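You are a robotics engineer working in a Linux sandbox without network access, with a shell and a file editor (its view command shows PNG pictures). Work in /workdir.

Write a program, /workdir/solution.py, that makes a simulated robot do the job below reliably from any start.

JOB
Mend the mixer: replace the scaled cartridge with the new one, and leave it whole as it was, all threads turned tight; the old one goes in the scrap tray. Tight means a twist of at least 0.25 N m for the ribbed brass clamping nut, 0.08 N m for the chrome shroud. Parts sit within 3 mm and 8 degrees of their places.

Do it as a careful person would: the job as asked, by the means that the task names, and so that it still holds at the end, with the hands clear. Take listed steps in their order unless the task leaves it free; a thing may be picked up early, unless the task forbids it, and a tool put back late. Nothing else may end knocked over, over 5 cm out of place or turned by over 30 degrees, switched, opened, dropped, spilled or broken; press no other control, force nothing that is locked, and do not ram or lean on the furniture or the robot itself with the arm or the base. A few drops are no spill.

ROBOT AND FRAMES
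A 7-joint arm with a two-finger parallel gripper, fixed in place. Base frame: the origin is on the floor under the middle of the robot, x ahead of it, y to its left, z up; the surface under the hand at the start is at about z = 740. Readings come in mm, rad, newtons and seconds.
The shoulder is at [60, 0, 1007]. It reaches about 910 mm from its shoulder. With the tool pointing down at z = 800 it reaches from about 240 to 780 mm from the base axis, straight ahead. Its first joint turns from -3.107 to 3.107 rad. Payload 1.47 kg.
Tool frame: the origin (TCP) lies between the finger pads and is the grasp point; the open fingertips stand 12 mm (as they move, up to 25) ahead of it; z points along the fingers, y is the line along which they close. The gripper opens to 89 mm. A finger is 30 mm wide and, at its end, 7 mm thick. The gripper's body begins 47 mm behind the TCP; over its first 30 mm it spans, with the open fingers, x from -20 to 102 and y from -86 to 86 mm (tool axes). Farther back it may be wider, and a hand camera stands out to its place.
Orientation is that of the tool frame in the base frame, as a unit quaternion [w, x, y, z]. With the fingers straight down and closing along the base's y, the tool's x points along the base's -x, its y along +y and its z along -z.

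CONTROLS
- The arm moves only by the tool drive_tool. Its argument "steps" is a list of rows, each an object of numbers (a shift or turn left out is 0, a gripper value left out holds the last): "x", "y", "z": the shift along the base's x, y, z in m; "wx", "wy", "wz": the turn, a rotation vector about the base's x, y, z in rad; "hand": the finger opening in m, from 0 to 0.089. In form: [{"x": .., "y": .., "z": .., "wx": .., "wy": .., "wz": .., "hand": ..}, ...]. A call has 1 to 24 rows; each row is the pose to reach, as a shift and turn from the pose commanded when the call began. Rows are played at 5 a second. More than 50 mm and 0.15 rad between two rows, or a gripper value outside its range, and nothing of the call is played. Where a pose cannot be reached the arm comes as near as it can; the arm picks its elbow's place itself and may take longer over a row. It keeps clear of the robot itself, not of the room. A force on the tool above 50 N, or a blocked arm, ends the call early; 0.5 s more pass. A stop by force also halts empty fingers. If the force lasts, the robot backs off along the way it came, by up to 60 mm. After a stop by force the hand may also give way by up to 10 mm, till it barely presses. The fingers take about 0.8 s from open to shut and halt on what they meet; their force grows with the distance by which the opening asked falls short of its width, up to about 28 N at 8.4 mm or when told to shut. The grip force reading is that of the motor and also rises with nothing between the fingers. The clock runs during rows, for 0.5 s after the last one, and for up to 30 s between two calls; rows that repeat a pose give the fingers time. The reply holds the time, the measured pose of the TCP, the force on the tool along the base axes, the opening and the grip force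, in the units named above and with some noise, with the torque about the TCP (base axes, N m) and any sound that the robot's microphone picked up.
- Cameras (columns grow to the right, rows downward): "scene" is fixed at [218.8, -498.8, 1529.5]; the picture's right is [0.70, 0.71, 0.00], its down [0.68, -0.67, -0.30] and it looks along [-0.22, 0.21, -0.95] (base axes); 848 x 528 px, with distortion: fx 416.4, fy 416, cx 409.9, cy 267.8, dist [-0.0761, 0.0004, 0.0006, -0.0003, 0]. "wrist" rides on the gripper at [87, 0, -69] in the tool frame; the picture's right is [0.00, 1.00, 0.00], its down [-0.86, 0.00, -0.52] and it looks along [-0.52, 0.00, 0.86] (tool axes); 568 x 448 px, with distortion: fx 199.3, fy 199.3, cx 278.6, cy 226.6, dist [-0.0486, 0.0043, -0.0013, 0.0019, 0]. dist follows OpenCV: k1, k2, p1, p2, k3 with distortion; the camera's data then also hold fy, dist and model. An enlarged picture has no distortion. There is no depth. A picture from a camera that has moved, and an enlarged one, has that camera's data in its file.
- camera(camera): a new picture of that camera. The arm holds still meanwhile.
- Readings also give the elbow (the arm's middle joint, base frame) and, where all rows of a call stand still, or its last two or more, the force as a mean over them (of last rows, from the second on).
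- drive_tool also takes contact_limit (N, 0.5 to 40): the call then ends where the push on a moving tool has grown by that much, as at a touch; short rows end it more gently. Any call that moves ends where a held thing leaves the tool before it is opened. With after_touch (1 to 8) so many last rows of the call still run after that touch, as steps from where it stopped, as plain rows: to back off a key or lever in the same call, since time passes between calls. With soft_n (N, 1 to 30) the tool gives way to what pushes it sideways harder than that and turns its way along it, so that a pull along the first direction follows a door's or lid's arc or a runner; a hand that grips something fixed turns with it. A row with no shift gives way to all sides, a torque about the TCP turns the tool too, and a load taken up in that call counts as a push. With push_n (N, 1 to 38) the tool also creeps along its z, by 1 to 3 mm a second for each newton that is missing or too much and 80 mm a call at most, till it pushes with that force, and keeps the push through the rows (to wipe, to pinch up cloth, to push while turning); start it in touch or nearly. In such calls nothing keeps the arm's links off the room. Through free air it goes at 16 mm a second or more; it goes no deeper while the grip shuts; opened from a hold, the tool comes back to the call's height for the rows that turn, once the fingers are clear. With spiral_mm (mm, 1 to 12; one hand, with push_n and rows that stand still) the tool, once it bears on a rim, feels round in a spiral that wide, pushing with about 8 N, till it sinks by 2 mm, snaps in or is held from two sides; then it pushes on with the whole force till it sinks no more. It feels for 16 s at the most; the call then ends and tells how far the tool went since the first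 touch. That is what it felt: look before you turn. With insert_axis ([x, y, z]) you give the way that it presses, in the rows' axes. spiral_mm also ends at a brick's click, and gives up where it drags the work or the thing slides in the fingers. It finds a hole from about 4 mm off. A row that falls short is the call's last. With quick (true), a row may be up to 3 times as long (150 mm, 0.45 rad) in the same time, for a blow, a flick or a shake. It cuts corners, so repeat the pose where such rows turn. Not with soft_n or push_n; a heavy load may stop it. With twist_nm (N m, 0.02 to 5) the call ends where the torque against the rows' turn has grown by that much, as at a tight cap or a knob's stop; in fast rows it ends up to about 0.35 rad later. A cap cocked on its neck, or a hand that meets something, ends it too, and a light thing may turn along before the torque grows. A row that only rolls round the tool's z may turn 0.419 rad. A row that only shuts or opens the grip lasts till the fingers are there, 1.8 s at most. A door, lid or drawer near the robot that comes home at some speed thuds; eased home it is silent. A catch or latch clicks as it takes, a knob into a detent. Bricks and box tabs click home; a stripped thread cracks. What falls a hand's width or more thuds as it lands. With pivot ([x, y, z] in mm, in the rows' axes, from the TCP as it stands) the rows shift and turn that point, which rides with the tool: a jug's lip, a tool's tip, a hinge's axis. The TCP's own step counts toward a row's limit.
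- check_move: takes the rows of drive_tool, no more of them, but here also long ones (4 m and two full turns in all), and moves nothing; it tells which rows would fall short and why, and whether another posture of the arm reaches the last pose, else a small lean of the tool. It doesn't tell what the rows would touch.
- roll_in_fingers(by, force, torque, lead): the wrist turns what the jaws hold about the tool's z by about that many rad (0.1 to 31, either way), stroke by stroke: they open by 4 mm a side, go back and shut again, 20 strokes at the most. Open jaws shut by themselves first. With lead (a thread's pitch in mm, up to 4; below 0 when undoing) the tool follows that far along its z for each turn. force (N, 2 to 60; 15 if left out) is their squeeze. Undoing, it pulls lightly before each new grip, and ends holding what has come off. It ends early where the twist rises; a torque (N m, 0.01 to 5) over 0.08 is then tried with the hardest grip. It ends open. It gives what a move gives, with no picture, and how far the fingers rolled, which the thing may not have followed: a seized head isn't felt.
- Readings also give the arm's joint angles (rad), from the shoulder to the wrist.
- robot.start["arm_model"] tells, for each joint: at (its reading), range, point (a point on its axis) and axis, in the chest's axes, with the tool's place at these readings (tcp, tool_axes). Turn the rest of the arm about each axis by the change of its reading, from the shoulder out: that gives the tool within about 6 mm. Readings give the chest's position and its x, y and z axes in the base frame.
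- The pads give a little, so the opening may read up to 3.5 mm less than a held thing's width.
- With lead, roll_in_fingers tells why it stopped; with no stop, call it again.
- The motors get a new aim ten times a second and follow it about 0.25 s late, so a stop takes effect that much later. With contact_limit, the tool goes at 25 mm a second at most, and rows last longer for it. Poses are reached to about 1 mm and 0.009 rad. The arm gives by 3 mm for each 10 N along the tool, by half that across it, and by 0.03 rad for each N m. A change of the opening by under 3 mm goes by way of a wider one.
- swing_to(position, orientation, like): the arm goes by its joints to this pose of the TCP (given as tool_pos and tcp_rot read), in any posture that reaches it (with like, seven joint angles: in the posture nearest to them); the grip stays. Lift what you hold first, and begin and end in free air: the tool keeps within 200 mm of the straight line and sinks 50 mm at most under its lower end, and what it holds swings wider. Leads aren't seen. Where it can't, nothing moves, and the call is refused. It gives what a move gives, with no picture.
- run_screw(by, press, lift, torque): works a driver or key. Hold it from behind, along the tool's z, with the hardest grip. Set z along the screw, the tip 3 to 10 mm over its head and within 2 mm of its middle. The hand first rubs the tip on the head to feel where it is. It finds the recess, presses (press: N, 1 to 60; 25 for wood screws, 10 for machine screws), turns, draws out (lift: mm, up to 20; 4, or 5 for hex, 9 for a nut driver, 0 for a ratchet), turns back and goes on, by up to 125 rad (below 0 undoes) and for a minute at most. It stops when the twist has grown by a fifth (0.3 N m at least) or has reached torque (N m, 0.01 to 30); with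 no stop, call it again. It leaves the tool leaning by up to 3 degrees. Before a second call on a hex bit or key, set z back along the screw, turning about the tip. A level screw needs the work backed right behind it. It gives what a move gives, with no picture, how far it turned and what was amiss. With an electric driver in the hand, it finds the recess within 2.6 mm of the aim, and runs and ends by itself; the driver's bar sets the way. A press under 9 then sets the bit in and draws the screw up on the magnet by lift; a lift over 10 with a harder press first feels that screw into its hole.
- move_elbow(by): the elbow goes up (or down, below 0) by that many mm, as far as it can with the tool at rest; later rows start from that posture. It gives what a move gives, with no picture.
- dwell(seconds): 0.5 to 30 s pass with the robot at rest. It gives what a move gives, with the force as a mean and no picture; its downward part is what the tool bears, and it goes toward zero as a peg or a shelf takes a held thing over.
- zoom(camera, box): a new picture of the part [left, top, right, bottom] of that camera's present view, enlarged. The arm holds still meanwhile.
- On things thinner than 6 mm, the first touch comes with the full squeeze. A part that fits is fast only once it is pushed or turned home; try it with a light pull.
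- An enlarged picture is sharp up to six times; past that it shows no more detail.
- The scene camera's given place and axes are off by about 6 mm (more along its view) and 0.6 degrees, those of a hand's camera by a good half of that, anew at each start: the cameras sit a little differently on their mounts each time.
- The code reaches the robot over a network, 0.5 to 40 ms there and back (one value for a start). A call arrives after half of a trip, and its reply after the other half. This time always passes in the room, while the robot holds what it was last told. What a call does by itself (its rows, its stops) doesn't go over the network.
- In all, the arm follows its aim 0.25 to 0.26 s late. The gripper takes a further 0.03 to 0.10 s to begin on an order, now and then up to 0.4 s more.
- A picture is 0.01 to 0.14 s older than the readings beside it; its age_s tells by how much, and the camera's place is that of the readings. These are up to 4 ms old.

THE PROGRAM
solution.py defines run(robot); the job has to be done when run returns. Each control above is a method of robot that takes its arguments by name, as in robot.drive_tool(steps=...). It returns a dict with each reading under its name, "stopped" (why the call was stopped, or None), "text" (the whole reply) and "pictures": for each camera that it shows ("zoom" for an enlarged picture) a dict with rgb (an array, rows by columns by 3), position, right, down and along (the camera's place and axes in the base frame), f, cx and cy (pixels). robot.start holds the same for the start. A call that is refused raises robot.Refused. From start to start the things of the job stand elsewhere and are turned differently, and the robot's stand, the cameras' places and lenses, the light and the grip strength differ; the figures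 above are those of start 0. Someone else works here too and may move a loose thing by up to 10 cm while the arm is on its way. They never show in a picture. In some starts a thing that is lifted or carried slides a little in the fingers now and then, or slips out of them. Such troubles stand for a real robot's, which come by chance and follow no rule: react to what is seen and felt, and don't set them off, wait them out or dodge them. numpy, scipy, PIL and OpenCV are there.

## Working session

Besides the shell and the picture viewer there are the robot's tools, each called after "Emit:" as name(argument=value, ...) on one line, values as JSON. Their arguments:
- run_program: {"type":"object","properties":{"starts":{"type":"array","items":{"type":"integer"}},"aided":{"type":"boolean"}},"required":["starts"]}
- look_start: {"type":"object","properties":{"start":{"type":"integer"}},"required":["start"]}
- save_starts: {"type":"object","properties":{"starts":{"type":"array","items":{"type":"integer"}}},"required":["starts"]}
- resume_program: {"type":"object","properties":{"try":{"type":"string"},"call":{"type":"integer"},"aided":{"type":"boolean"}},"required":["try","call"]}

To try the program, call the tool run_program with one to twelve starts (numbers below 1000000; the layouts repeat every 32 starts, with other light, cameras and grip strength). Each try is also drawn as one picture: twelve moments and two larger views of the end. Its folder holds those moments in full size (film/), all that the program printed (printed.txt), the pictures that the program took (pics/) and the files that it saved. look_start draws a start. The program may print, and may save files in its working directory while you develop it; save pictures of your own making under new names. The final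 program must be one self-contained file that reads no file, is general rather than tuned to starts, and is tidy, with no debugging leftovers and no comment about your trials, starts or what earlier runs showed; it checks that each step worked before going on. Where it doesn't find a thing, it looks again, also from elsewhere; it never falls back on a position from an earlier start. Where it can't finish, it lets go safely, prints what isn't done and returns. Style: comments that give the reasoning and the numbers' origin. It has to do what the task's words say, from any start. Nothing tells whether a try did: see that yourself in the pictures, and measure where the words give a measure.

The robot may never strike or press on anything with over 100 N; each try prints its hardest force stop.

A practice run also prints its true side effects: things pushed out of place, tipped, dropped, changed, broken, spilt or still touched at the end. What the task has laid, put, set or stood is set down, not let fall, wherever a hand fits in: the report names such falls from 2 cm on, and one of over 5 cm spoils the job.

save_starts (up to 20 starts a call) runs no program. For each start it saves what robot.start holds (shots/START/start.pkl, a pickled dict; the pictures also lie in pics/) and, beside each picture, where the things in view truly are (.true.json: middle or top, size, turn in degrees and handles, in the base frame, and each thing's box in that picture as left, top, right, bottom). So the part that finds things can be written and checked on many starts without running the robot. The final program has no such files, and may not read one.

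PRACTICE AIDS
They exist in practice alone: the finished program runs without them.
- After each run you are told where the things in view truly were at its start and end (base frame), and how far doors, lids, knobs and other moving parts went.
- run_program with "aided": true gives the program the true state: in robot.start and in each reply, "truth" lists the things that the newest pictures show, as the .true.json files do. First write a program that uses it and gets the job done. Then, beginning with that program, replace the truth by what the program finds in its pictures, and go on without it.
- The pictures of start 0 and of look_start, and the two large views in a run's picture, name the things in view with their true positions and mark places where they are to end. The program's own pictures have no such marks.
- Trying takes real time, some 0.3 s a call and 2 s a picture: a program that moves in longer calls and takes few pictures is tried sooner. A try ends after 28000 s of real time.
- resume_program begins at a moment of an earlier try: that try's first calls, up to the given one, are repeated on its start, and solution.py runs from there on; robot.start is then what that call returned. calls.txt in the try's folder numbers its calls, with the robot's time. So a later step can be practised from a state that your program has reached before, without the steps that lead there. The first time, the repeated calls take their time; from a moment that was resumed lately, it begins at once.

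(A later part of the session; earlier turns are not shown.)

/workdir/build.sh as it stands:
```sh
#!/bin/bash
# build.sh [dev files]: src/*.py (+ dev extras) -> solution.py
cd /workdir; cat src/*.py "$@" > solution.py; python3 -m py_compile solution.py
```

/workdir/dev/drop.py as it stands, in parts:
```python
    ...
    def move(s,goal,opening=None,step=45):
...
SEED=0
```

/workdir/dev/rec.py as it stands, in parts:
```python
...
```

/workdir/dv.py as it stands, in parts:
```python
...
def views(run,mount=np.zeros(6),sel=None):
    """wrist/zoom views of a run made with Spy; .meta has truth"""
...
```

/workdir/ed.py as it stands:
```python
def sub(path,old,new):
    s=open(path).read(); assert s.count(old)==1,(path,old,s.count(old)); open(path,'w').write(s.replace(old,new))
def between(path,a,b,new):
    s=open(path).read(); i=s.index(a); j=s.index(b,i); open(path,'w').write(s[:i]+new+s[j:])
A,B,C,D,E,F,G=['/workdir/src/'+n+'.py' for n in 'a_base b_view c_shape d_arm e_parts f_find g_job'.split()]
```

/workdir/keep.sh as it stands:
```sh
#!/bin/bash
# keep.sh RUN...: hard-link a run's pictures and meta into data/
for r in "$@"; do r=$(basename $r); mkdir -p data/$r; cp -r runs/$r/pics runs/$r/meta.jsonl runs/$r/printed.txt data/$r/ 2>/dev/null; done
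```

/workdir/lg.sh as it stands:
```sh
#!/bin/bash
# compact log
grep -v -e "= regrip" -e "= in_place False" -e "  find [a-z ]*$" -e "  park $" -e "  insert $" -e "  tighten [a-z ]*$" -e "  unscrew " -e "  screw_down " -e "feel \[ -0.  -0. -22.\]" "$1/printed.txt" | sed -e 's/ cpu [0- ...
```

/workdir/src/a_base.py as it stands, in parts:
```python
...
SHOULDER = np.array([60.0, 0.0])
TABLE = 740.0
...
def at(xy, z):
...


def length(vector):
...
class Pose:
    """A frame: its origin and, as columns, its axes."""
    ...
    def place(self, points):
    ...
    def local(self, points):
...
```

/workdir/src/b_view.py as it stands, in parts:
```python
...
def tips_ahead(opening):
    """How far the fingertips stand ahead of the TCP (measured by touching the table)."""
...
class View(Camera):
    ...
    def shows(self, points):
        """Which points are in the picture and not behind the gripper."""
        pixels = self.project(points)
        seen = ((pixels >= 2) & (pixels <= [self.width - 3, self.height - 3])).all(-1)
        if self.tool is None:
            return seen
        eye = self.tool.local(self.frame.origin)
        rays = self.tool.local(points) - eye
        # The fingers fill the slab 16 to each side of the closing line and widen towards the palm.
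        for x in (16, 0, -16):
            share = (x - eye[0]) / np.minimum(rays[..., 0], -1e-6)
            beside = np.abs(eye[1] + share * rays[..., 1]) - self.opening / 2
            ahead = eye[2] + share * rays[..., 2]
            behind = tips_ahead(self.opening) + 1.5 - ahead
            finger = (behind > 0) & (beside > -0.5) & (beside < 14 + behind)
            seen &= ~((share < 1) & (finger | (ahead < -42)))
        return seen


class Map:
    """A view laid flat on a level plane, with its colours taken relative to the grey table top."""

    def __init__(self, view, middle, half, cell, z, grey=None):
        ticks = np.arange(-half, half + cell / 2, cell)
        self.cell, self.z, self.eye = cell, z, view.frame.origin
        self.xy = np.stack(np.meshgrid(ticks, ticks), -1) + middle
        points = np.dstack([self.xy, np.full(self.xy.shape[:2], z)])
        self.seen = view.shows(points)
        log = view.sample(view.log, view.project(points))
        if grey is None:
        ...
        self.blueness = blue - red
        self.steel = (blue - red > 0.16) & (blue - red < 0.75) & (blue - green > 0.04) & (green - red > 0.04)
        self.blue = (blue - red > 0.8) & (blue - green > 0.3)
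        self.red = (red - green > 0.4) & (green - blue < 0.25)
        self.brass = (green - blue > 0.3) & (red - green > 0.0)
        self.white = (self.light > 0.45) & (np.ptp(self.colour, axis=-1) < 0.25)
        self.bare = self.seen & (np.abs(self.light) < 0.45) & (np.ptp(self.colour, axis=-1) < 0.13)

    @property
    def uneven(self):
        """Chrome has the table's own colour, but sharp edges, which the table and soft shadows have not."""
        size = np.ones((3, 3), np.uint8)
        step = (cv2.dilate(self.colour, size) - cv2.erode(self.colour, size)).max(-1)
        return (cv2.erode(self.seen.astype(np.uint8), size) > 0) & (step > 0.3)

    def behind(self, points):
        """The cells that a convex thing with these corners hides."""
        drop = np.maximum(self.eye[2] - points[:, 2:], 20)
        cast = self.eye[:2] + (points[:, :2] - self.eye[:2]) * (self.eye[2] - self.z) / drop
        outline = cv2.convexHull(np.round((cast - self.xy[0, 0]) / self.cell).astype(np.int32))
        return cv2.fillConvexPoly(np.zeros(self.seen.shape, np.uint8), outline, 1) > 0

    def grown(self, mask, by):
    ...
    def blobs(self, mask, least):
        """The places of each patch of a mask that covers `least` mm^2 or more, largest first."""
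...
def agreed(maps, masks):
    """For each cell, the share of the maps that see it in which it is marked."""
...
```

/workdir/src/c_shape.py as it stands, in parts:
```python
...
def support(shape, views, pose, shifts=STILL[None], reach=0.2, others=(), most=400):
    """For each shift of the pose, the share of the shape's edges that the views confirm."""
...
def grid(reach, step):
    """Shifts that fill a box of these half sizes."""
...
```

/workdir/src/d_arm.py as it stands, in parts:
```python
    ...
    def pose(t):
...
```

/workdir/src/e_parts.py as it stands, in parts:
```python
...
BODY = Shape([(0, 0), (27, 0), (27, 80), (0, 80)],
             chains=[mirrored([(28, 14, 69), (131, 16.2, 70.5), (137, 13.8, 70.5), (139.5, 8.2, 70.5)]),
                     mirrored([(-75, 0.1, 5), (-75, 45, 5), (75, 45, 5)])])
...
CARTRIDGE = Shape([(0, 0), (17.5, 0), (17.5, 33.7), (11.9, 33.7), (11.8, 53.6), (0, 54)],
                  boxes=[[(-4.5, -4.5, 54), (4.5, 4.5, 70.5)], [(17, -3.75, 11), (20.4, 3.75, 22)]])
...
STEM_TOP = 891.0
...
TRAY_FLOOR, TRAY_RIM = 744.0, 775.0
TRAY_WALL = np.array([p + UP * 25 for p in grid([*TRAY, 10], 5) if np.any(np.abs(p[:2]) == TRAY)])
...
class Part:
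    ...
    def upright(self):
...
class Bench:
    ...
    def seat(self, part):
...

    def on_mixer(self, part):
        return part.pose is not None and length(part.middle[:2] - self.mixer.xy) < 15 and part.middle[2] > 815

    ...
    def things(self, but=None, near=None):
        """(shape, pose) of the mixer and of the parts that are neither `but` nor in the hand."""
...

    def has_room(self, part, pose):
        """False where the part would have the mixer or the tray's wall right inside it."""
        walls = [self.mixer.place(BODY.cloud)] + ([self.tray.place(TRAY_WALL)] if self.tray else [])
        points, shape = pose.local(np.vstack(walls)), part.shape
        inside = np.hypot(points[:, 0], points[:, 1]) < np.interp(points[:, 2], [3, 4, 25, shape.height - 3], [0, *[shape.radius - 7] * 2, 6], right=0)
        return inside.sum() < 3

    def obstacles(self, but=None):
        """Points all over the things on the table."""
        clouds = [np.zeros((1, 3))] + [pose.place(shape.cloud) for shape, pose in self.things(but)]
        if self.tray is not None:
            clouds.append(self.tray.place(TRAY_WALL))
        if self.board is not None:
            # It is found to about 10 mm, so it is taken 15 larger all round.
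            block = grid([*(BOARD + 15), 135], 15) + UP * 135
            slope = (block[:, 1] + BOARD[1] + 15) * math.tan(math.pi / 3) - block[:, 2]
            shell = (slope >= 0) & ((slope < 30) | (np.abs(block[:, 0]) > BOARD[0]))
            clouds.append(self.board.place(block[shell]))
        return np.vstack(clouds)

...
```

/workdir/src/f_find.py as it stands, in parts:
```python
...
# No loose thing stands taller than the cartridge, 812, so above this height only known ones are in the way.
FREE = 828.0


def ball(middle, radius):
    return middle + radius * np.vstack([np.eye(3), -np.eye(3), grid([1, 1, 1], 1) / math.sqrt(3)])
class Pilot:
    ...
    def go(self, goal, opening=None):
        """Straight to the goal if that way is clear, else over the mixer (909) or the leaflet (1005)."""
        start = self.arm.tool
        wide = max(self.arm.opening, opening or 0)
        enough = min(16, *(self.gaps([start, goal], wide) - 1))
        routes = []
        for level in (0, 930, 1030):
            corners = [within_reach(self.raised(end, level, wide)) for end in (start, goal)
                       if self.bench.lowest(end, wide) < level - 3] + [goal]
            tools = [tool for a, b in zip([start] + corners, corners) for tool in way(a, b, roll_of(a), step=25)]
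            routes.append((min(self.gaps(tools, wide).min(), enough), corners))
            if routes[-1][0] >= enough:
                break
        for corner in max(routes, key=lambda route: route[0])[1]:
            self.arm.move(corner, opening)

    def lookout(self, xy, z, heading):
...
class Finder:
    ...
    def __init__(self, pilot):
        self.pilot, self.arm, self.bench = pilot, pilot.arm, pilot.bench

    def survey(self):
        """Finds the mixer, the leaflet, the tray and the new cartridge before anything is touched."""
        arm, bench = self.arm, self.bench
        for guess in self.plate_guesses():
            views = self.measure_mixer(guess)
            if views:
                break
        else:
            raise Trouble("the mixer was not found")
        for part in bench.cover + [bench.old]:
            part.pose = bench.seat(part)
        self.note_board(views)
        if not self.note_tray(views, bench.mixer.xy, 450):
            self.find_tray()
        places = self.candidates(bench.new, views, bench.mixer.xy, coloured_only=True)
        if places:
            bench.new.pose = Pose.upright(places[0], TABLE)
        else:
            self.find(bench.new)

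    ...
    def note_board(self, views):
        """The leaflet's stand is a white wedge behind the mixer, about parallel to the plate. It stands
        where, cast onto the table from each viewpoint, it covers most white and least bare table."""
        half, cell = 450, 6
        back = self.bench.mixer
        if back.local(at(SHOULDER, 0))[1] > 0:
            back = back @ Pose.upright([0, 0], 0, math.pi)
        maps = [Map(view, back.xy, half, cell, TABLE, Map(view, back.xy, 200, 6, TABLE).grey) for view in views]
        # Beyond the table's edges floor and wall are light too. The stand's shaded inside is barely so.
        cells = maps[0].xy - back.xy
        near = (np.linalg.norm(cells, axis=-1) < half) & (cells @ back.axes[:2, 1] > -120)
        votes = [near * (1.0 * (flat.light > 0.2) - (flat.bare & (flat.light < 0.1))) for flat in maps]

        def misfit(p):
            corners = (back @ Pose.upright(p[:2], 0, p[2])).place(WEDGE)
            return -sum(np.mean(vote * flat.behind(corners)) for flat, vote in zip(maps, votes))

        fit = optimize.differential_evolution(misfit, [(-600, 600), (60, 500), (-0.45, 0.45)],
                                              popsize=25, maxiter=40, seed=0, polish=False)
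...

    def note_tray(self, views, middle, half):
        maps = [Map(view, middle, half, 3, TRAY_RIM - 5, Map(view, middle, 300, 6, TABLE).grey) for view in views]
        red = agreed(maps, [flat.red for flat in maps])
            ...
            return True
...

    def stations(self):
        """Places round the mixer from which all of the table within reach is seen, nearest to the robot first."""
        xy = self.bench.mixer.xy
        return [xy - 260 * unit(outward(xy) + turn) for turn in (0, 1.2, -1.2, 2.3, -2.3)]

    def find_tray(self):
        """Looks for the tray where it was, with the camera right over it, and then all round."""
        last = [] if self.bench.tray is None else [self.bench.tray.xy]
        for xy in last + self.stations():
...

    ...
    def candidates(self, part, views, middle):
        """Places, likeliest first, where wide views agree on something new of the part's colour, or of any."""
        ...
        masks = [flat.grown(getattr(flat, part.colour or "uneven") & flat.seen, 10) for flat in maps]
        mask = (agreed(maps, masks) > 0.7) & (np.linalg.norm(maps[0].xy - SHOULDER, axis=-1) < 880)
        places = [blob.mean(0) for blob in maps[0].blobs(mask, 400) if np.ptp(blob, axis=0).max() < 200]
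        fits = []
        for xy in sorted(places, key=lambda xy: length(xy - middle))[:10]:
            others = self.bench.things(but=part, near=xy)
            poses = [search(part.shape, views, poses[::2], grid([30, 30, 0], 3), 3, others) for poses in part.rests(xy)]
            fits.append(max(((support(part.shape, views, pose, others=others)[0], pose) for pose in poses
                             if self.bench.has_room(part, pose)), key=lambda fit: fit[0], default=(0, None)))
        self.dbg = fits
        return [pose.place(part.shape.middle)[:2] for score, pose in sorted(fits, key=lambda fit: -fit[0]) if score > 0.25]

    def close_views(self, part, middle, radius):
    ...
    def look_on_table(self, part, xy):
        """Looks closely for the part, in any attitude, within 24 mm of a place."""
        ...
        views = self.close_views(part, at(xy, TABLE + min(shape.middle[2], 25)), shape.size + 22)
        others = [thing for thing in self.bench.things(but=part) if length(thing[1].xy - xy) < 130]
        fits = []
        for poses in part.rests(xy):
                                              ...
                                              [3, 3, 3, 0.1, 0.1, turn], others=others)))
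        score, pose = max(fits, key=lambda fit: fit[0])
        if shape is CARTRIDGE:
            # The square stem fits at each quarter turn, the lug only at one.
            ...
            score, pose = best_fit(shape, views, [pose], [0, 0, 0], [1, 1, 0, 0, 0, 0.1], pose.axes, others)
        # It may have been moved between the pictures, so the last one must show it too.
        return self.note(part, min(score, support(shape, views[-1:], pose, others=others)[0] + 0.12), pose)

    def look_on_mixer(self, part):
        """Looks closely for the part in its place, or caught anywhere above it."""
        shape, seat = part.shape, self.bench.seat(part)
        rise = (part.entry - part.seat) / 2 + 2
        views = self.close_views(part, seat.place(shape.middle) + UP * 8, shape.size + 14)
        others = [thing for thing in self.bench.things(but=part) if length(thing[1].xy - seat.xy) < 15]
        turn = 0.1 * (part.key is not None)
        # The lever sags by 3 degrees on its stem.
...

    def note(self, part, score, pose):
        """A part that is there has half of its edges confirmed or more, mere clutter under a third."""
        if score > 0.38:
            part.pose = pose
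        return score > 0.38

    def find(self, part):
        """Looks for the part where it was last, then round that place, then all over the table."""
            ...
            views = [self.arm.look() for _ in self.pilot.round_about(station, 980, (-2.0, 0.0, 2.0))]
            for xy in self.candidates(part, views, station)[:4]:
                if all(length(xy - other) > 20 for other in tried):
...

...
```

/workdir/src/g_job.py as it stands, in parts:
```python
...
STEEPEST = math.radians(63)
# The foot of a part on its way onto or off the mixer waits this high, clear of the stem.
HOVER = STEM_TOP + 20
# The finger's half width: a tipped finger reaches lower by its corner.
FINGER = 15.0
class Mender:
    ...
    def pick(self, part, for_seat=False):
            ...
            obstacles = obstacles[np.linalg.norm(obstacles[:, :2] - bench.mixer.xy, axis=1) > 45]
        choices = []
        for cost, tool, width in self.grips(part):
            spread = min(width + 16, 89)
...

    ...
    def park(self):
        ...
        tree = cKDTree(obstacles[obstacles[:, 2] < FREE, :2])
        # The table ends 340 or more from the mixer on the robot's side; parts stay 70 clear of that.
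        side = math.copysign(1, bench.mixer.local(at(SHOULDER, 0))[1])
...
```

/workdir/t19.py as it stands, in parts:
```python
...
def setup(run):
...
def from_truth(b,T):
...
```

View /workdir/v/a.png

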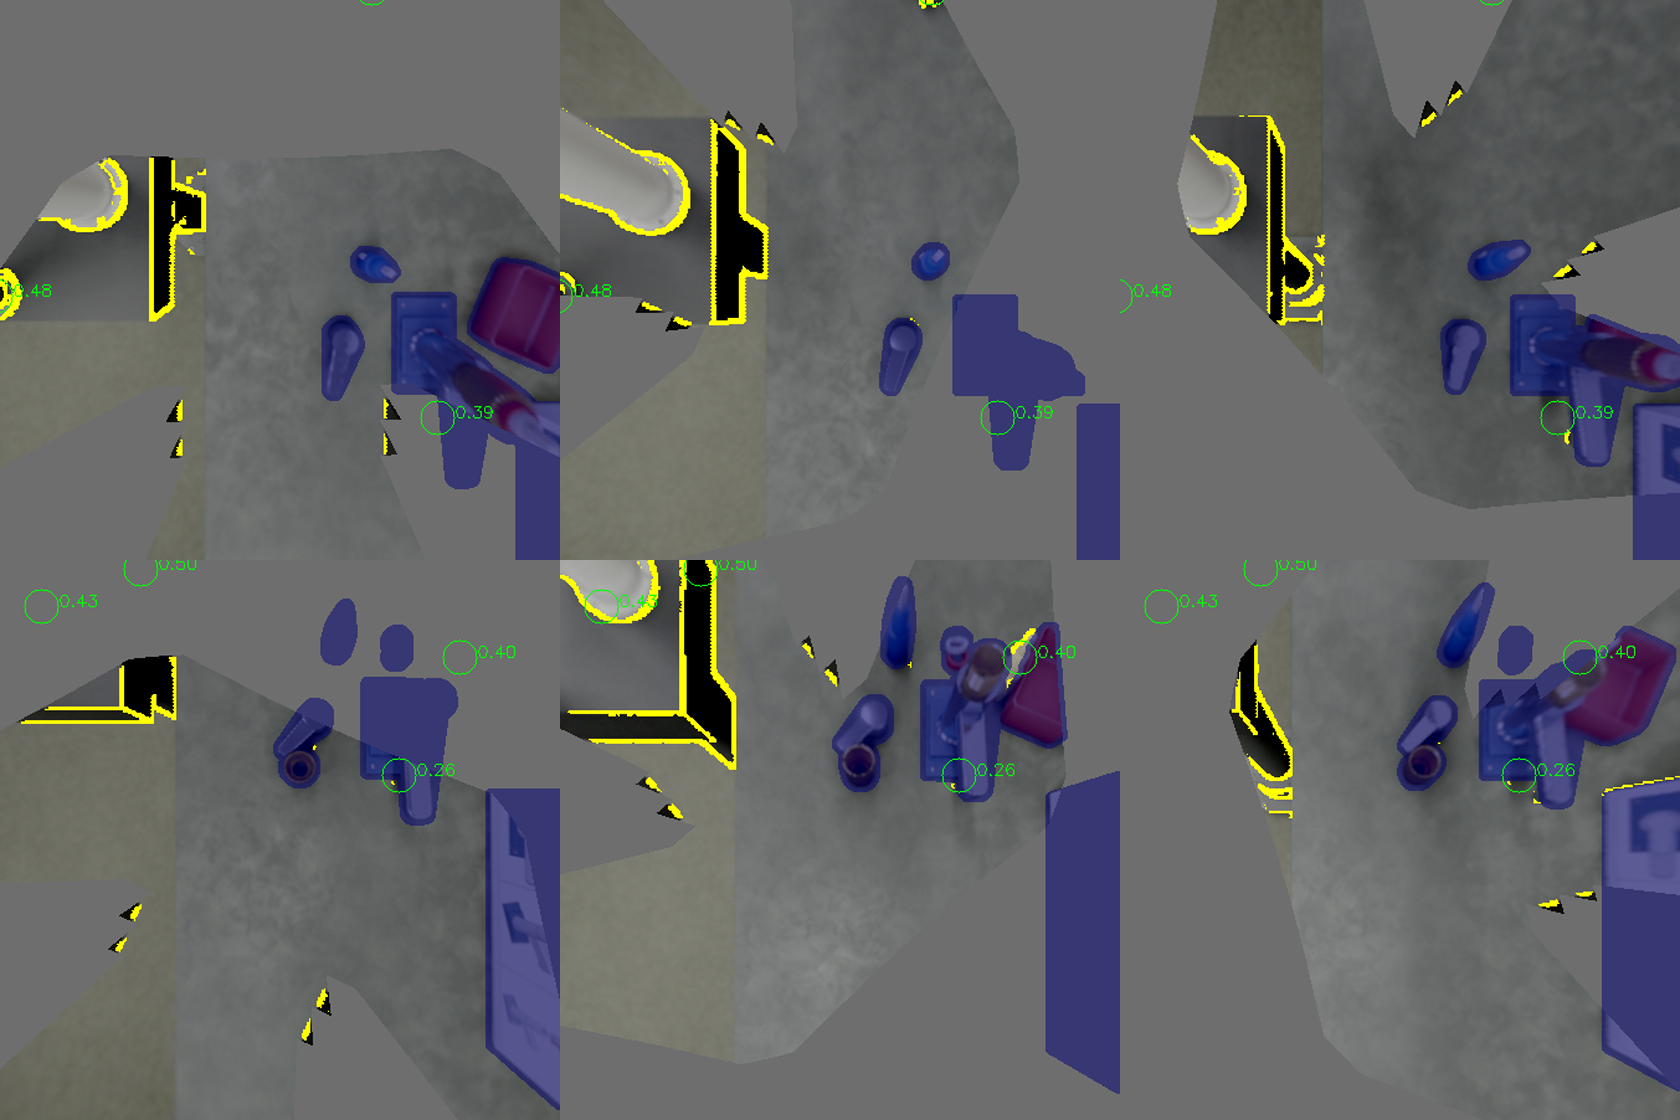

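```bash
cd /workdir && python3 - <<'EOF'
from ed import *
between(B,"        # The fingers fill the slab","\n\nclass Map:",'''        # The fingers fill the slab 16 to each side of the closing line and widen towards the palm.
        # A ray that misses them where it first passes a pad's face within that slab misses them altogether.
        enters, leaves = ((x - eye[0]) / np.minimum(rays[..., 0], -1e-6) for x in (16, -16))
        share = np.clip((self.opening / 2 - 0.5) / np.maximum(np.abs(rays[..., 1]), 1e-6), enters, leaves)
        beside = share * np.abs(rays[..., 1]) - self.opening / 2
        behind = tips_ahead(self.opening) + 1.5 - eye[2] - share * rays[..., 2]
        finger = (share < 1) & (behind > 0) & (beside > -0.6) & (beside < 14 + behind)
        palm = (enters < 1) & (eye[2] + enters * rays[..., 2] < -42)
        return seen & ~finger & ~palm
''')
sub(E,"    def on_mixer(self, part):",'''    @property
    def table(self):
        """The mixer's frame, or that turned by half, so that y points away from the robot.
        In it the table reaches 700 to either side, and from 340 to 380 to the front."""
        return self.mixer @ Pose.upright([0, 0], 0, math.pi * (self.mixer.local(at(SHOULDER, 0))[1] > 0))

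    def on_mixer(self, part):''')
between(E,"    def has_room(self, part, pose):","    def obstacles(self",'''    def has_room(self, part, pose):
        """False where the part would have the mixer or the tray's wall right inside it."""
        walls = [self.mixer.place(BODY.cloud)] + ([self.tray.place(TRAY_WALL)] if self.tray else [])
        points, shape = pose.local(np.vstack(walls)), part.shape
        return np.sum((np.hypot(points[:, 0], points[:, 1]) < shape.radius - 7)
                      & (points[:, 2] > 3) & (points[:, 2] < shape.height - 3)) < 3

''')
sub(F,"""        half, cell = 450, 6
        back = self.bench.mixer
        if back.local(at(SHOULDER, 0))[1] > 0:
            back = back @ Pose.upright([0, 0], 0, math.pi)
        maps = [Map(view, back.xy, half, cell, TABLE, Map(view, back.xy, 200, 6, TABLE).grey) for view in views]
""","""        back = self.bench.table
        maps = [Map(view, back.xy, 450, 6, TABLE, Map(view, back.xy, 200, 6, TABLE).grey) for view in views]
""")
sub(F,"axis=-1) < half) & (cells","axis=-1) < 450) & (cells")
sub(F,"""        mask = (agreed(maps, masks) > 0.7) & (np.linalg.norm(maps[0].xy - SHOULDER, axis=-1) < 880)
        places = [blob.mean(0) for blob in maps[0].blobs(mask, 400) if np.ptp(blob, axis=0).max() < 200]
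""","""        places = [blob.mean(0) for blob in maps[0].blobs(agreed(maps, masks) > 0.7, 400) if np.ptp(blob, axis=0).max() < 200]
        places = [xy for xy in places if 240 < length(xy - SHOULDER) < 880 and self.bench.table.local(at(xy, 0))[1] > -385]
""")
sub(F,"""        self.dbg = fits
        return [pose.place(part.shape.middle)[:2] for score, pose in sorted(fits, key=lambda fit: -fit[0]) if score > 0.25]
""","""        self.dbg = fits
        return [pose.place(part.shape.middle)[:2] for score, pose in sorted(fits, key=lambda fit: -fit[0]) if score > 0.4]
""")
sub(F,"[:10]:","[:6]:")
between(F,"    def stations(self):","    def find_tray(",'''    def stations(self):
        """Places from which all of the table within reach is seen."""
        table = self.bench.table
        x = table.local(at(SHOULDER, 0))[0]
        places = [(x, -150), (0, 0), (max(x - 400, -550), -150), (min(x + 400, 550), -150), (x, 100)]
        return [table.place(at(xy, 0))[:2] for xy in places]

''')
sub(F,"self.candidates(bench.new, views, bench.mixer.xy, coloured_only=True)","self.candidates(bench.new, views, bench.mixer.xy)")
sub(F,"        self.note_board(views)\n","        self.grey = Map(views[0], bench.mixer.xy, 250, 6, TABLE).grey\n        self.note_board(views)\n")
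sub(F,"        self.pilot, self.arm, self.bench = pilot, pilot.arm, pilot.bench\n","        self.pilot, self.arm, self.bench = pilot, pilot.arm, pilot.bench\n        # The table's colour in the hand camera, which all other colours are measured against.\n        self.grey = None\n")
sub(F,"Map(view, middle, half, 3, TRAY_RIM - 5, Map(view, middle, 300, 6, TABLE).grey)","Map(view, middle, half, 3, TRAY_RIM - 5, self.grey)")
sub(F,"        others = [thing for thing in self.bench.things(but=part) if length(thing[1].xy - xy) < 130]\n","        others = self.bench.things(but=part, near=xy)\n")
sub(F,"        others = [thing for thing in self.bench.things(but=part) if length(thing[1].xy - seat.xy) < 15]\n","        others = self.bench.things(but=part, near=seat.xy)\n")
sub(F,"        score, pose = max(fits, key=lambda fit: fit[0])\n","        score, pose = max(fits, key=lambda fit: fit[0] * self.bench.has_room(part, fit[1]))\n")
between(F,"        # It may have been moved between","    def look_on_mixer",'''        # It may have been moved between the pictures, so the last one must show it too.
        score = min(score, support(shape, views[-1:], pose, others=others)[0] + 0.12)
        # Only their colour tells ring from washer, and the new cartridge from the old.
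        flat = Map(views[-1], xy, 80, 1, TABLE, self.grey)
        inside = flat.behind(pose.place(shape.cloud)) & flat.seen
        coloured = np.sum(getattr(flat, part.colour or "blue") & inside) > 0.15 * np.sum(inside)
        return self.note(part, score * (coloured == bool(part.colour) and self.bench.has_room(part, pose)), pose)

''')
between(F,"    def note(self, part","    def find(self",'''    def note(self, part, score, pose):
        """A part that is there has well over half of its edges confirmed, mere clutter under a third."""
        if score > 0.42:
            part.pose = pose
        return score > 0.42

''')
sub(F,"self.candidates(part, views, station)[:4]","self.candidates(part, views, station)[:2]")
sub(F,'''else over the mixer (909) or the leaflet (1005)."""''','''else over the stem (892), the lever (909) or the leaflet (1005)."""''')
sub(F,"for level in (0, 930, 1030):","for level in (0, HOVER, 930, 1030):")
sub(F,"            self.arm.move(corner, opening)\n","            # A load is carried at little over half speed.\n            self.arm.move(corner, opening, step=28 if self.bench.held else 45)\n")
sub(G,"""# The foot of a part on its way onto or off the mixer waits this high, clear of the stem.
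HOVER = STEM_TOP + 20
""","")
sub(F,"FREE = 828.0\n","FREE = 828.0\n# The foot of a part on its way onto or off the mixer waits this high, clear of the stem.\nHOVER = STEM_TOP + 20\n")
between(G,"        # The table ends 340 or more","        choices = []\n        for xy in spots",'''        # Parts stay 70 clear of the table's front edge.
        spots = bench.table.place(grid([480, 160, 0], 20) - [0, 110, 0])[:, :2]
''')
EOF
cat > t21.py <<'EOF'
from t19 import *
run=sys.argv[1]; b,f,mount=setup(run)
V=views(run,mount,sel=lambda i,fn,m:m['tag'].startswith('find ') and 'zoom' in fn)
G=[]
for v in V:
    q=next(p for p in b.parts if p.name==v.meta['tag'][5:]); n=3 if q.shape is CARTRIDGE else 2
    if G and G[-1][0] is q and len(G[-1][1])<n: G[-1][1].append(v)
    else: G.append((q,[v]))
for q,W in G:
    from_truth(b,W[-1].truth); true=q.middle
    # the place that the last zoom was centred on
    v=W[-1]; ray=v.frame.axes@np.array([*((np.array([v.width,v.height])/2-v.centre)/v.focal),1]); xy=(v.frame.origin+ray*(755-v.frame.origin[2])/ray[2])[:2]
    if true[2]>815: continue
    f.close_views=lambda *a:W; f.note=lambda part,s,pose:print(W[0].meta['n'],part.name,f'{s:.2f}',pose.place(part.shape.middle)-true,f'{math.degrees(math.acos(np.clip(pose.axes[2,2],-1,1))):.0f}')
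    f.look_on_table(q,xy)
EOF
timeout 500 python3 t21.py 023_start10
```

```text
34 lever 0.62 [0.01 0.31 0.  ] 0
75 shroud 0.00 [198.64 589.76   0.1 ] 0
81 shroud 0.08 [292.85 587.83   0.1 ] 180
86 shroud 0.05 [-26.35 681.27  -0.9 ] 90
92 shroud 0.18 [ 55.25 725.6   -0.9 ] 90
102 shroud 0.13 [-289.92  433.9    -0.9 ] 90
106 shroud 0.18 [-306.41  488.6    -0.9 ] 90
110 shroud 0.00 [162.23 537.54   0.1 ] 0
132 stop ring 0.94 [-0.52 -0.42  0.5 ] 0
178 clamping nut 0.87 [0.02 0.22 0.55] 180
198 slip washer 0.72 [0.27 0.3  0.63] 4
221 scaled cartridge 0.00 [100.35  73.1   -0.75] 0
230 scaled cartridge 0.13 [-187.92   65.21  -18.7 ] 90
236 scaled cartridge 0.12 [-102.12  151.8   -18.44] 90
242 scaled cartridge 0.14 [-79.09 170.83  -0.75] 0
257 scaled cartridge 0.11 [ 21.42 -32.08  -0.75] 0
267 scaled cartridge 0.15 [81.35 70.12 -0.75] 0
284 scaled cartridge 0.00 [-167.88  -60.47    0.69] 2
290 scaled cartridge 0.21 [-210.84  136.63  -18.34] 90
298 scaled cartridge 0.25 [-173.25 -527.77  -18.79] 90
305 scaled cartridge 0.21 [-244.56  117.45  -18.83] 90
317 scaled cartridge 0.24 [-239.74  110.97  -18.57] 90
323 scaled cartridge 0.15 [-66.18 173.76 -18.51] 90
330 scaled cartridge 0.08 [-37.42 164.02 -18.33] 90
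338 scaled cartridge 0.00 [24.85 58.29 -0.75] 0
356 scaled cartridge 0.17 [-80.95 209.69  -0.75] 0
370 scaled cartridge 0.00 [-79.19 416.99 -18.53] 90
```

```bash
cd /workdir && sed -i 's/^        self.dbg = fits\n//' src/f_find.py && python3 - <<'EOF'
from ed import *
sub(F,"        self.dbg = fits\n","")
EOF
./build.sh dev/rec.py dev/log.py dev/drop.py
```

```text
(no output)
```

Emit:
run_program(starts=[7], aided=true)

```text
start 7: the program ran to its end; ended at 1205 s after 494 calls; force stops 0; side effects: mx worn was dropped, not set down; mx nut was dropped, not set down; mx lever was dropped, not set down; mx new was dropped, not set down; mx dome was dropped, not set down; picture: runs/024_start7/film.png
truly, at the start (base frame, mm): new cartridge middle [725.0, 274.0, 776.0], turned 12.0 degrees; chrome mixer lever middle [615.0, 279.0, 891.0], turned -90.0 degrees; chrome shroud middle [615.0, 250.0, 847.0], turned -90.0 degrees; scrap top [578.0, 68.0, 744.0], turned 32.0 degrees
truly, at the end (base frame, mm): new cartridge middle [614.0, 250.0, 856.0], turned -90.0 degrees; white slip washer middle [480.0, 226.0, 742.0], turned -72.0 degrees; red stop ring middle [485.0, 171.0, 743.0], turned -38.0 degrees; chrome mixer lever middle [458.0, 309.0, 752.0], turned -147.0 degrees; ribbed brass clamping nut middle [471.0, 395.0, 756.0], turned 31.0 degrees; chrome shroud middle [881.0, 345.0, 767.0], turned 78.0 degrees; scaled cartridge middle [548.0, 43.0, 763.0], turned -150.0 degrees; scrap top [580.0, 65.0, 744.0], turned 31.0 degrees; scrap tray middle [580.0, 65.0, 757.0], turned 31.0 degrees

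1074.6 #427    = pick op 23.9 tool [614.9 249.3 883.5] tilt 0 roll -2.65 cpu 0.3
1079.2 #428    insert 
1080.3 #430      = look_in_hand 0.69 grip [-0.9  0.8 62.1] [616.  250.1 910. ] yaw -177.1 tilt 1.2 | err [0.8 1.3 0.5] ttilt 0 dyaw -2.1 cpu 0.7
1098.7 #441      feel [ -0.   -0.  -22.4] -> True went [ -0.2   0.1 -16.7] F [ 3.2  0.2 -0.2]
1099.8 #442      rest {'push_n': 15} went [ 0.4  0.5 -0.4] F [-1.6 -0.3 10.2]  | clock: 1099.8
1099.8 #442    = insert [615.6 250.5 821.3] yaw 179.9 tilt 0.5 | err [0.8 0.4 0.8] ttilt 0 dyaw -2.1 cpu 0.7
1102.9 #444  put_on new cartridge False
1102.9 #444    find new cartridge
1114.0 #450      = note new cartridge 0.52 [613.9 250.5 821.3] yaw -179.0 tilt 0.0 | err [-0.6  0.5  0.8] ttilt 0 dyaw -1.0 cpu 0.0
1114.0 #450    = in_place False cpu 0.0
1123.3 #453    = pick op 23.9 tool [614.5 250.3 882. ] tilt 0 roll 1.03 cpu 0.3
1127.9 #454    insert 
1129.0 #456      = look_in_hand 0.75 grip [-1.7  0.4 62.2] [614.2 249.8 909.4] yaw -179.4 tilt 0.9 | err [-1.7  2.  -0.1] ttilt 0 dyaw -0.4 cpu 0.4
1143.3 #465      feel [-0. -0. -8.] -> True went [-0.5  1.4 -5.6] F [-1.2  0.7 -0.4]
1151.1 #466      rest {'push_n': 10, 'spiral_mm': 3} went [ -1.6  -0.2 -19.8] F [-1.3  2.   5.8] stopped in row 3: it sank and bears again, or is held from two sides; the comman | clock: 1151.1
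1152.2 #467      rest {'push_n': 15} went [ 0.5  0.1 -0.4] F [-2.1  0.8 10. ]  | clock: 1152.2
1152.2 #467    = insert [614.4 251.6 819.6] yaw 178.9 tilt 1.4 | err [-2.   2.4 -1. ] ttilt 1 dyaw -0.1 cpu 0.4
1155.8 #469  put_on new cartridge False
1155.8 #469    find new cartridge
1166.8 #475      = note new cartridge 0.50 [614.6 249.2 822.1] yaw -175.6 tilt 0.0 | err [ 0.1 -0.9  1.6] ttilt 0 dyaw 5.4 cpu 0.0
1166.8 #475    = in_place False cpu 0.0
1178.0 #479    = pick op 24.2 tool [614.5 249.7 882.7] tilt 0 roll -2.66 cpu 0.4
1182.5 #480    insert 
1183.7 #482      = look_in_hand 0.63 grip [-0.4  0.9 61.5] [616.1 250.6 910.8] yaw 173.2 tilt 0.0 | err [0.7 0.8 0.3] ttilt 0 dyaw -0.8 cpu 0.5
1199.8 #491      feel [ -0.   -0.  -21.2] -> True went [  0.   -0.1 -15.9] F [ 0.4 -0.1 -0.6]
1201.0 #492      rest {'push_n': 15} went [0.9 0.2 0. ] F [-2.7 -0.7 10. ]  | clock: 1201.0
1201.0 #492    = insert [616.  250.6 821.3] yaw 179.6 tilt 0.2 | err [0.4 0.5 0.8] ttilt 0 dyaw -0.4 cpu 0.6
Stopped: it did not work in ten goes. Not done: fit the new cartridge; fit the slip washer; fit the clamping nut; fit the stop ring; fit the shroud; fit the lever.
1204.5 #494  end
```

```bash
cd /workdir; ./keep.sh runs/024_*; ./lg.sh runs/024_start7 170 | grep -v -e " turn " -e "free_hand" -e "(dev)" | head -190
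```

```text
 0.0 #0 survey 
 29.3 #16 = candidates [array([724., 275.])]
 29.3 #16 = survey mixer [614.8 249.3] 89.9 mount [-1.4 0.4 0.6] tray [575.8 66.3] new [724.4 274.7] board [957. 587.6] err [-0.2 -0.7] -0.1
 29.3 #16 take_off lever True
 56.9 #19 = pick op 43.4 tool [614.8 249.7 901.1] tilt 0 roll -1.17
 59.5 #21 = look_in_hand 0.46 grip [-0.4 0.9 25.7] [616.1 249.9 910.7] yaw 89.8 tilt 0.0 | err [1.2 -1.5 0.7] ttilt 3 dyaw -0.2
 64.7 #23 DROPPED lever [500.8 252.2 936.6]
 68.0 #25 take_off lever False
 79.3 #31 = candidates [array([436., 289.])]
 94.1 #35 = note lever 0.61 [435. 292.9 769.3] yaw 34.3 tilt 180.0 | err [0.6 0.1 1.3] ttilt 176 dyaw 1.3
 94.1 #35 take_off shroud True
 113.6 #39 = pick op 53.1 tool [614.6 249. 861.3] tilt 0 roll -0.80
 149.4 #57 = look_in_hand 0.77 grip [0.4 0.5 37.7] [614.9 250.7 911.8] yaw 8.4 tilt 1.1 | err [0.4 0.8 0.9] ttilt 0
 155.2 #59 DROPPED shroud [483.8 169.4 950.2]
 158.4 #61 take_off shroud False
 169.5 #67 = candidates [array([728., 529.])]
 182.6 #73 = note shroud 0.01 [707.9 496.2 766.1] yaw -90.0 tilt 90.0 | err [-173.1 178.3 -0.9] ttilt 90
 202.8 #81 = candidates [array([466., -461.])]
 213.9 #85 = note shroud 0.44 [507. -504. 766.1] yaw -41.3 tilt 90.0 | err [-394.3 -831.2 -0.9] ttilt 90
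 213.9 #85 take_off stop ring True
 229.1 #89 = pick op 33.7 tool [614.4 249.4 888.1] tilt 0 roll -0.14
 232.0 #91 = look_in_hand 0.77 grip [0.2 0.9 24.3] [616. 250. 912.4] yaw 89.9 tilt 0.0 | err [0. -1. 0.9] ttilt 0
 237.0 #93 DROPPED stop ring [575.7 225.5 935.]
 241.6 #96 take_off stop ring False
 254.0 #102 = candidates []
 261.7 #106 = note stop ring 0.49 [614.1 248.4 866.4] yaw 89.9 tilt 0.0 | err [0.1 -0.6 -2.1] ttilt 20
 269.4 #110 = pick op 33.3 tool [614. 248.8 892.4] tilt 0 roll -0.13
 272.2 #112 = look_in_hand 0.35 grip [-0.2 -0.9 17.8] [612.5 248.5 919.1] yaw 89.7 tilt 0.0 | err [-1.5 -0.5 5.6] ttilt 20
 287.1 #118 = set_down [485.4 170.2 764.9] tilt 0
 287.1 #118 take_off clamping nut True
 296.6 #123 = pick op 47.2 tool [615. 249.7 861.9] tilt 0 roll -0.60
 355.0 #150 = look_in_hand 0.76 grip [-1.8 0.7 27.9] [617.1 250.6 915.4] yaw 8.8 tilt 0.7 | err [1.1 0.8 -0.1] ttilt 0
 361.1 #152 DROPPED clamping nut [442.5 410. 939.5]
 364.3 #154 take_off clamping nut False
 375.3 #160 = candidates [array([471., 396.])]
 384.6 #164 = note clamping nut 0.86 [470.4 394.8 740.] yaw -38.5 tilt 0.0 | err [-0.6 -0.2 0.5] ttilt 0
 384.6 #164 take_off slip washer True
 395.7 #167 = pick op 33.9 tool [614.6 249. 880.2] tilt 0 roll -0.16
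slip washer: the part slipped out of the fingers
 402.9 #170 take_off slip washer False
 416.0 #176 = candidates []
 423.6 #180 = note slip washer 0.62 [614.7 249.3 854.8] yaw 89.9 tilt 0.0 | err [-0.3 -0.7 1.5] ttilt 0
 432.4 #184 = pick op 33.9 tool [615.3 249.2 880.7] tilt 0 roll -0.17
 435.8 #186 = look_in_hand 0.74 grip [-0.2 0.9 26.6] [616.9 248.1 910.] yaw 89.9 tilt 0.1 | err [-0.1 -0.9 0.7] ttilt 0
 440.7 #188 DROPPED slip washer [435.6 208. 939.2]
 443.9 #190 take_off slip washer False
 455.5 #196 = candidates [array([479., 226.])]
 463.2 #200 = note slip washer 0.98 [479.5 225.9 740.] yaw 140.1 tilt 0.0 | err [-0.5 -0.1 0.7] ttilt 0
 463.2 #200 scrap scaled cartridge True
 470.9 #204 = pick op 24.1 tool [614.9 249.6 880.9] tilt 0 roll -1.32
 480.0 #207 DROPPED scaled cartridge [507.3 57.7 960.5]
 483.3 #209 scrap scaled cartridge False
 497.1 #215 = candidates [array([871., 329.])]
 514.6 #223 = note scaled cartridge 0.25 [866.6 375.3 761.6] yaw -51.1 tilt 90.9 | err [326.4 297.7 -0.4] ttilt 90 dyaw -171.1
 538.3 #233 = candidates [array([862., 316.]), array([638., -443.])]
 561.4 #239 = note scaled cartridge 0.10 [619.2 -467.9 740.] yaw 163.4 tilt 0.0 | err [69.8 -510.5 12.5] ttilt 90 dyaw 43.4
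 585.5 #245 = candidates [array([544., 41.])]
 610.6 #255 = note scaled cartridge 0.80 [530.1 74. 762.5] yaw 37.2 tilt 90.7 | err [-0.4 0.1 -2.5] ttilt 90 dyaw -82.8
 610.6 #255 put_on new cartridge True
 633.5 #261 = note new cartridge 0.51 [725.1 275.3 740.] yaw -84.7 tilt 0.0 | err [0.3 -0.2 -0.5] ttilt 0 dyaw -6.7
 655.2 #265 = pick op 23.9 tool [724. 273.3 802.2] tilt 5 roll -0.70
 663.6 #268 DROPPED new cartridge [645. 256.1 947.7]
 666.9 #270 put_on new cartridge False
 680.4 #276 = candidates [array([728., 261.])]
 700.5 #284 = note new cartridge 0.78 [694.7 265.4 758.] yaw 88.3 tilt 90.0 | err [-0.7 1.1 -2.2] ttilt 90 dyaw -89.7
 722.0 #287 = pick op 34.3 tool [732.7 264.5 776.1] tilt 5 roll 0.50
 726.5 #289 = look_in_hand 0.62 grip [-39.4 0.8 14.6] [696.1 264.7 847.2] yaw 88.3 tilt 90.0 | err [-0.4 0.5 -2.1] ttilt 90 dyaw -89.7
 744.3 #295 = set_down [404. -87.4 777.5] tilt 5
 744.3 #295 put_on new cartridge False
 755.6 #301 = note new cartridge 0.61 [391.5 -125.1 758.4] yaw -15.9 tilt 90.0 | err [0.5 -1.3 -1.2] ttilt 90 dyaw 89.1
 780.9 #306 = pick op 34.4 tool [404.8 -78.8 775.1] tilt 25 roll -0.68
new cartridge: the part slipped out of the fingers
 789.3 #310 put_on new cartridge False
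 801.1 #316 = note new cartridge 0.58 [391.9 -122.1 758.5] yaw 163.7 tilt 90.0 | err [-1.8 -0.8 -1.9] ttilt 90 dyaw -89.3
 825.9 #321 = pick op 34.4 tool [405.1 -77. 774.4] tilt 25 roll -0.65
 830.4 #323 = look_in_hand 0.74 grip [-35.8 1.2 34.8] [393.6 -122.8 846.2] yaw 163.5 tilt 89.9 | err [-1.1 -0.5 -2.1] ttilt 90 dyaw -90.5
new cartridge: the new cartridge did not touch down
 860.8 #335 put_on new cartridge False
 872.1 #344 = note new cartridge 0.67 [368.3 373.4 740.] yaw -99.7 tilt 0.0 | err [0.1 -1.1 -0.5] ttilt 0 dyaw 2.3
 890.3 #347 = pick op 24.2 tool [368.7 373.2 801.3] tilt 0 roll 0.65
 898.9 #350 = look_in_hand 0.69 grip [-1.7 0.4 60.4] [613.3 250.7 911.7] yaw 177.5 tilt 0.7 | err [-0.6 1.8 0.1] ttilt 0 dyaw -0.5
 909.6 #356 feel [-0. -0. -8.] -> True went [0. 0.2 -2.3] F [-0.3 -0.4 0.3]
 915.7 #357 rest {'push_n': 10, 'spiral_mm': 3} went [0.2 -9.8 0.1] F [-1.1 1.6 7.2] | clock: 915.7
 920.6 #360 = look_in_hand 0.67 grip [-3.2 0.9 60.4] [614.5 250.9 910.5] yaw 179.8 tilt 1.5 | err [-0.8 1.9 0.] ttilt 2 dyaw -0.2
 935.8 #370 feel [-0. -0. -8.] -> True went [0.1 0.1 -3.] F [0. 0.4 0.5]
 942.0 #371 rest {'push_n': 10, 'spiral_mm': 3} went [-0.6 3. -21.5] F [-0.8 0.5 5.4] stopped in row 3: it sank and bears again, or is held from two sides; the comman | c
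 943.1 #372 rest {'push_n': 15} went [0.3 -0.4 -0.3] F [-5. -0.5 10.9] | clock: 943.1
 943.1 #372 = insert [615.6 254. 820.9] yaw -177.6 tilt 2.4 | err [-0.4 2.5 0.3] ttilt 1 dyaw 0.4
 946.2 #374 put_on new cartridge False
 956.8 #380 = note new cartridge 0.54 [614.9 250.1 822.3] yaw 176.4 tilt 0.0 | err [-0.6 0.2 1.8] ttilt 0 dyaw -4.6
 966.8 #384 = pick op 23.9 tool [615.5 249.9 882.7] tilt 0 roll -2.62
 972.5 #387 = look_in_hand 0.62 grip [0.5 1. 59.3] [615.2 250.9 912.7] yaw -177.1 tilt 0.0 | err [-0.3 0.8 3.2] ttilt 0 dyaw -1.1
 982.6 #393 feel [-0. -0. -8.] -> True went [-0.3 0.8 -3.2] F [-0.1 2.4 -1.1]
1001.2 #394 rest {'push_n': 10, 'spiral_mm': 3} went [-0.4 1.4 -19.5] F [-0.7 0.1 6.4] | clock: 1001.2
1002.3 #395 rest {'push_n': 15} went [0.2 0.1 0.] F [-1.8 -2.4 12.8] | clock: 1002.3
1002.3 #395 = insert [615.5 251.2 823.1] yaw 179.7 tilt 0.9 | err [-0.4 0.5 2.6] ttilt 0 dyaw -2.3
1005.8 #397 put_on new cartridge False
1016.8 #403 = note new cartridge 0.54 [614.6 249.7 822.4] yaw 177.6 tilt 0.0 | err [-0.9 -0.2 1.9] ttilt 0 dyaw -4.4
1025.9 #406 = pick op 24.3 tool [614.7 250.1 883.] tilt 0 roll 1.04
1031.6 #409 = look_in_hand 0.67 grip [0.1 1.1 58.9] [614.5 249.4 912.6] yaw -175.9 tilt 0.0 | err [-1. -0.7 3.1] ttilt 0 dyaw 0.1
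1038.3 #412 feel [-0. -0. -8.] -> True went [0.4 0.1 -1.7] F [-0.4 -0.7 -0.9]
1046.1 #413 rest {'push_n': 10, 'spiral_mm': 3} went [-2.9 -0.6 -20.2] F [-2.4 0.1 5.5] stopped in row 3: it sank and bears again, or is held from two sides; the comman |
1047.3 #414 rest {'push_n': 15} went [1.1 0.2 -0.6] F [-2.1 0.6 10.9] | clock: 1047.3
1047.3 #414 = insert [614.9 249.7 823.8] yaw 179.7 tilt 1.7 | err [-0.5 -0.8 3.2] ttilt 1 dyaw 0.7
1050.3 #416 put_on new cartridge False
1061.4 #422 = note new cartridge 0.53 [614.7 249.4 822.4] yaw 174.6 tilt 0.0 | err [-0.8 -0.5 1.9] ttilt 0 dyaw -4.4
1074.6 #427 = pick op 23.9 tool [614.9 249.3 883.5] tilt 0 roll -2.65
1080.3 #430 = look_in_hand 0.69 grip [-0.9 0.8 62.1] [616. 250.1 910.] yaw -177.1 tilt 1.2 | err [0.8 1.3 0.5] ttilt 0 dyaw -2.1
1098.7 #441 feel [-0. -0. -22.4] -> True went [-0.2 0.1 -16.7] F [3.2 0.2 -0.2]
1099.8 #442 rest {'push_n': 15} went [0.4 0.5 -0.4] F [-1.6 -0.3 10.2] | clock: 1099.8
1099.8 #442 = insert [615.6 250.5 821.3] yaw 179.9 tilt 0.5 | err [0.8 0.4 0.8] ttilt 0 dyaw -2.1
1102.9 #444 put_on new cartridge False
1114.0 #450 = note new cartridge 0.52 [613.9 250.5 821.3] yaw -179.0 tilt 0.0 | err [-0.6 0.5 0.8] ttilt 0 dyaw -1.0
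1123.3 #453 = pick op 23.9 tool [614.5 250.3 882.] tilt 0 roll 1.03
1129.0 #456 = look_in_hand 0.75 grip [-1.7 0.4 62.2] [614.2 249.8 909.4] yaw -179.4 tilt 0.9 | err [-1.7 2. -0.1] ttilt 0 dyaw -0.4
1143.3 #465 feel [-0. -0. -8.] -> True went [-0.5 1.4 -5.6] F [-1.2 0.7 -0.4]
1151.1 #466 rest {'push_n': 10, 'spiral_mm': 3} went [-1.6 -0.2 -19.8] F [-1.3 2. 5.8] stopped in row 3: it sank and bears again, or is held from two sides; the comman | 
1152.2 #467 rest {'push_n': 15} went [0.5 0.1 -0.4] F [-2.1 0.8 10.] | clock: 1152.2
1152.2 #467 = insert [614.4 251.6 819.6] yaw 178.9 tilt 1.4 | err [-2. 2.4 -1.] ttilt 1 dyaw -0.1
1155.8 #469 put_on new cartridge False
1166.8 #475 = note new cartridge 0.50 [614.6 249.2 822.1] yaw -175.6 tilt 0.0 | err [0.1 -0.9 1.6] ttilt 0 dyaw 5.4
1178.0 #479 = pick op 24.2 tool [614.5 249.7 882.7] tilt 0 roll -2.66
1183.7 #482 = look_in_hand 0.63 grip [-0.4 0.9 61.5] [616.1 250.6 910.8] yaw 173.2 tilt 0.0 | err [0.7 0.8 0.3] ttilt 0 dyaw -0.8
1199.8 #491 feel [-0. -0. -21.2] -> True went [0. -0.1 -15.9] F [0.4 -0.1 -0.6]
1201.0 #492 rest {'push_n': 15} went [0.9 0.2 0.] F [-2.7 -0.7 10.] | clock: 1201.0
1201.0 #492 = insert [616. 250.6 821.3] yaw 179.6 tilt 0.2 | err [0.4 0.5 0.8] ttilt 0 dyaw -0.4
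Stopped: it did not work in ten goes. Not done: fit the new cartridge; fit the slip washer; fit the clamping nut; fit the stop ring; fit the shroud; fit the lever.
1204.5 #494 end
```

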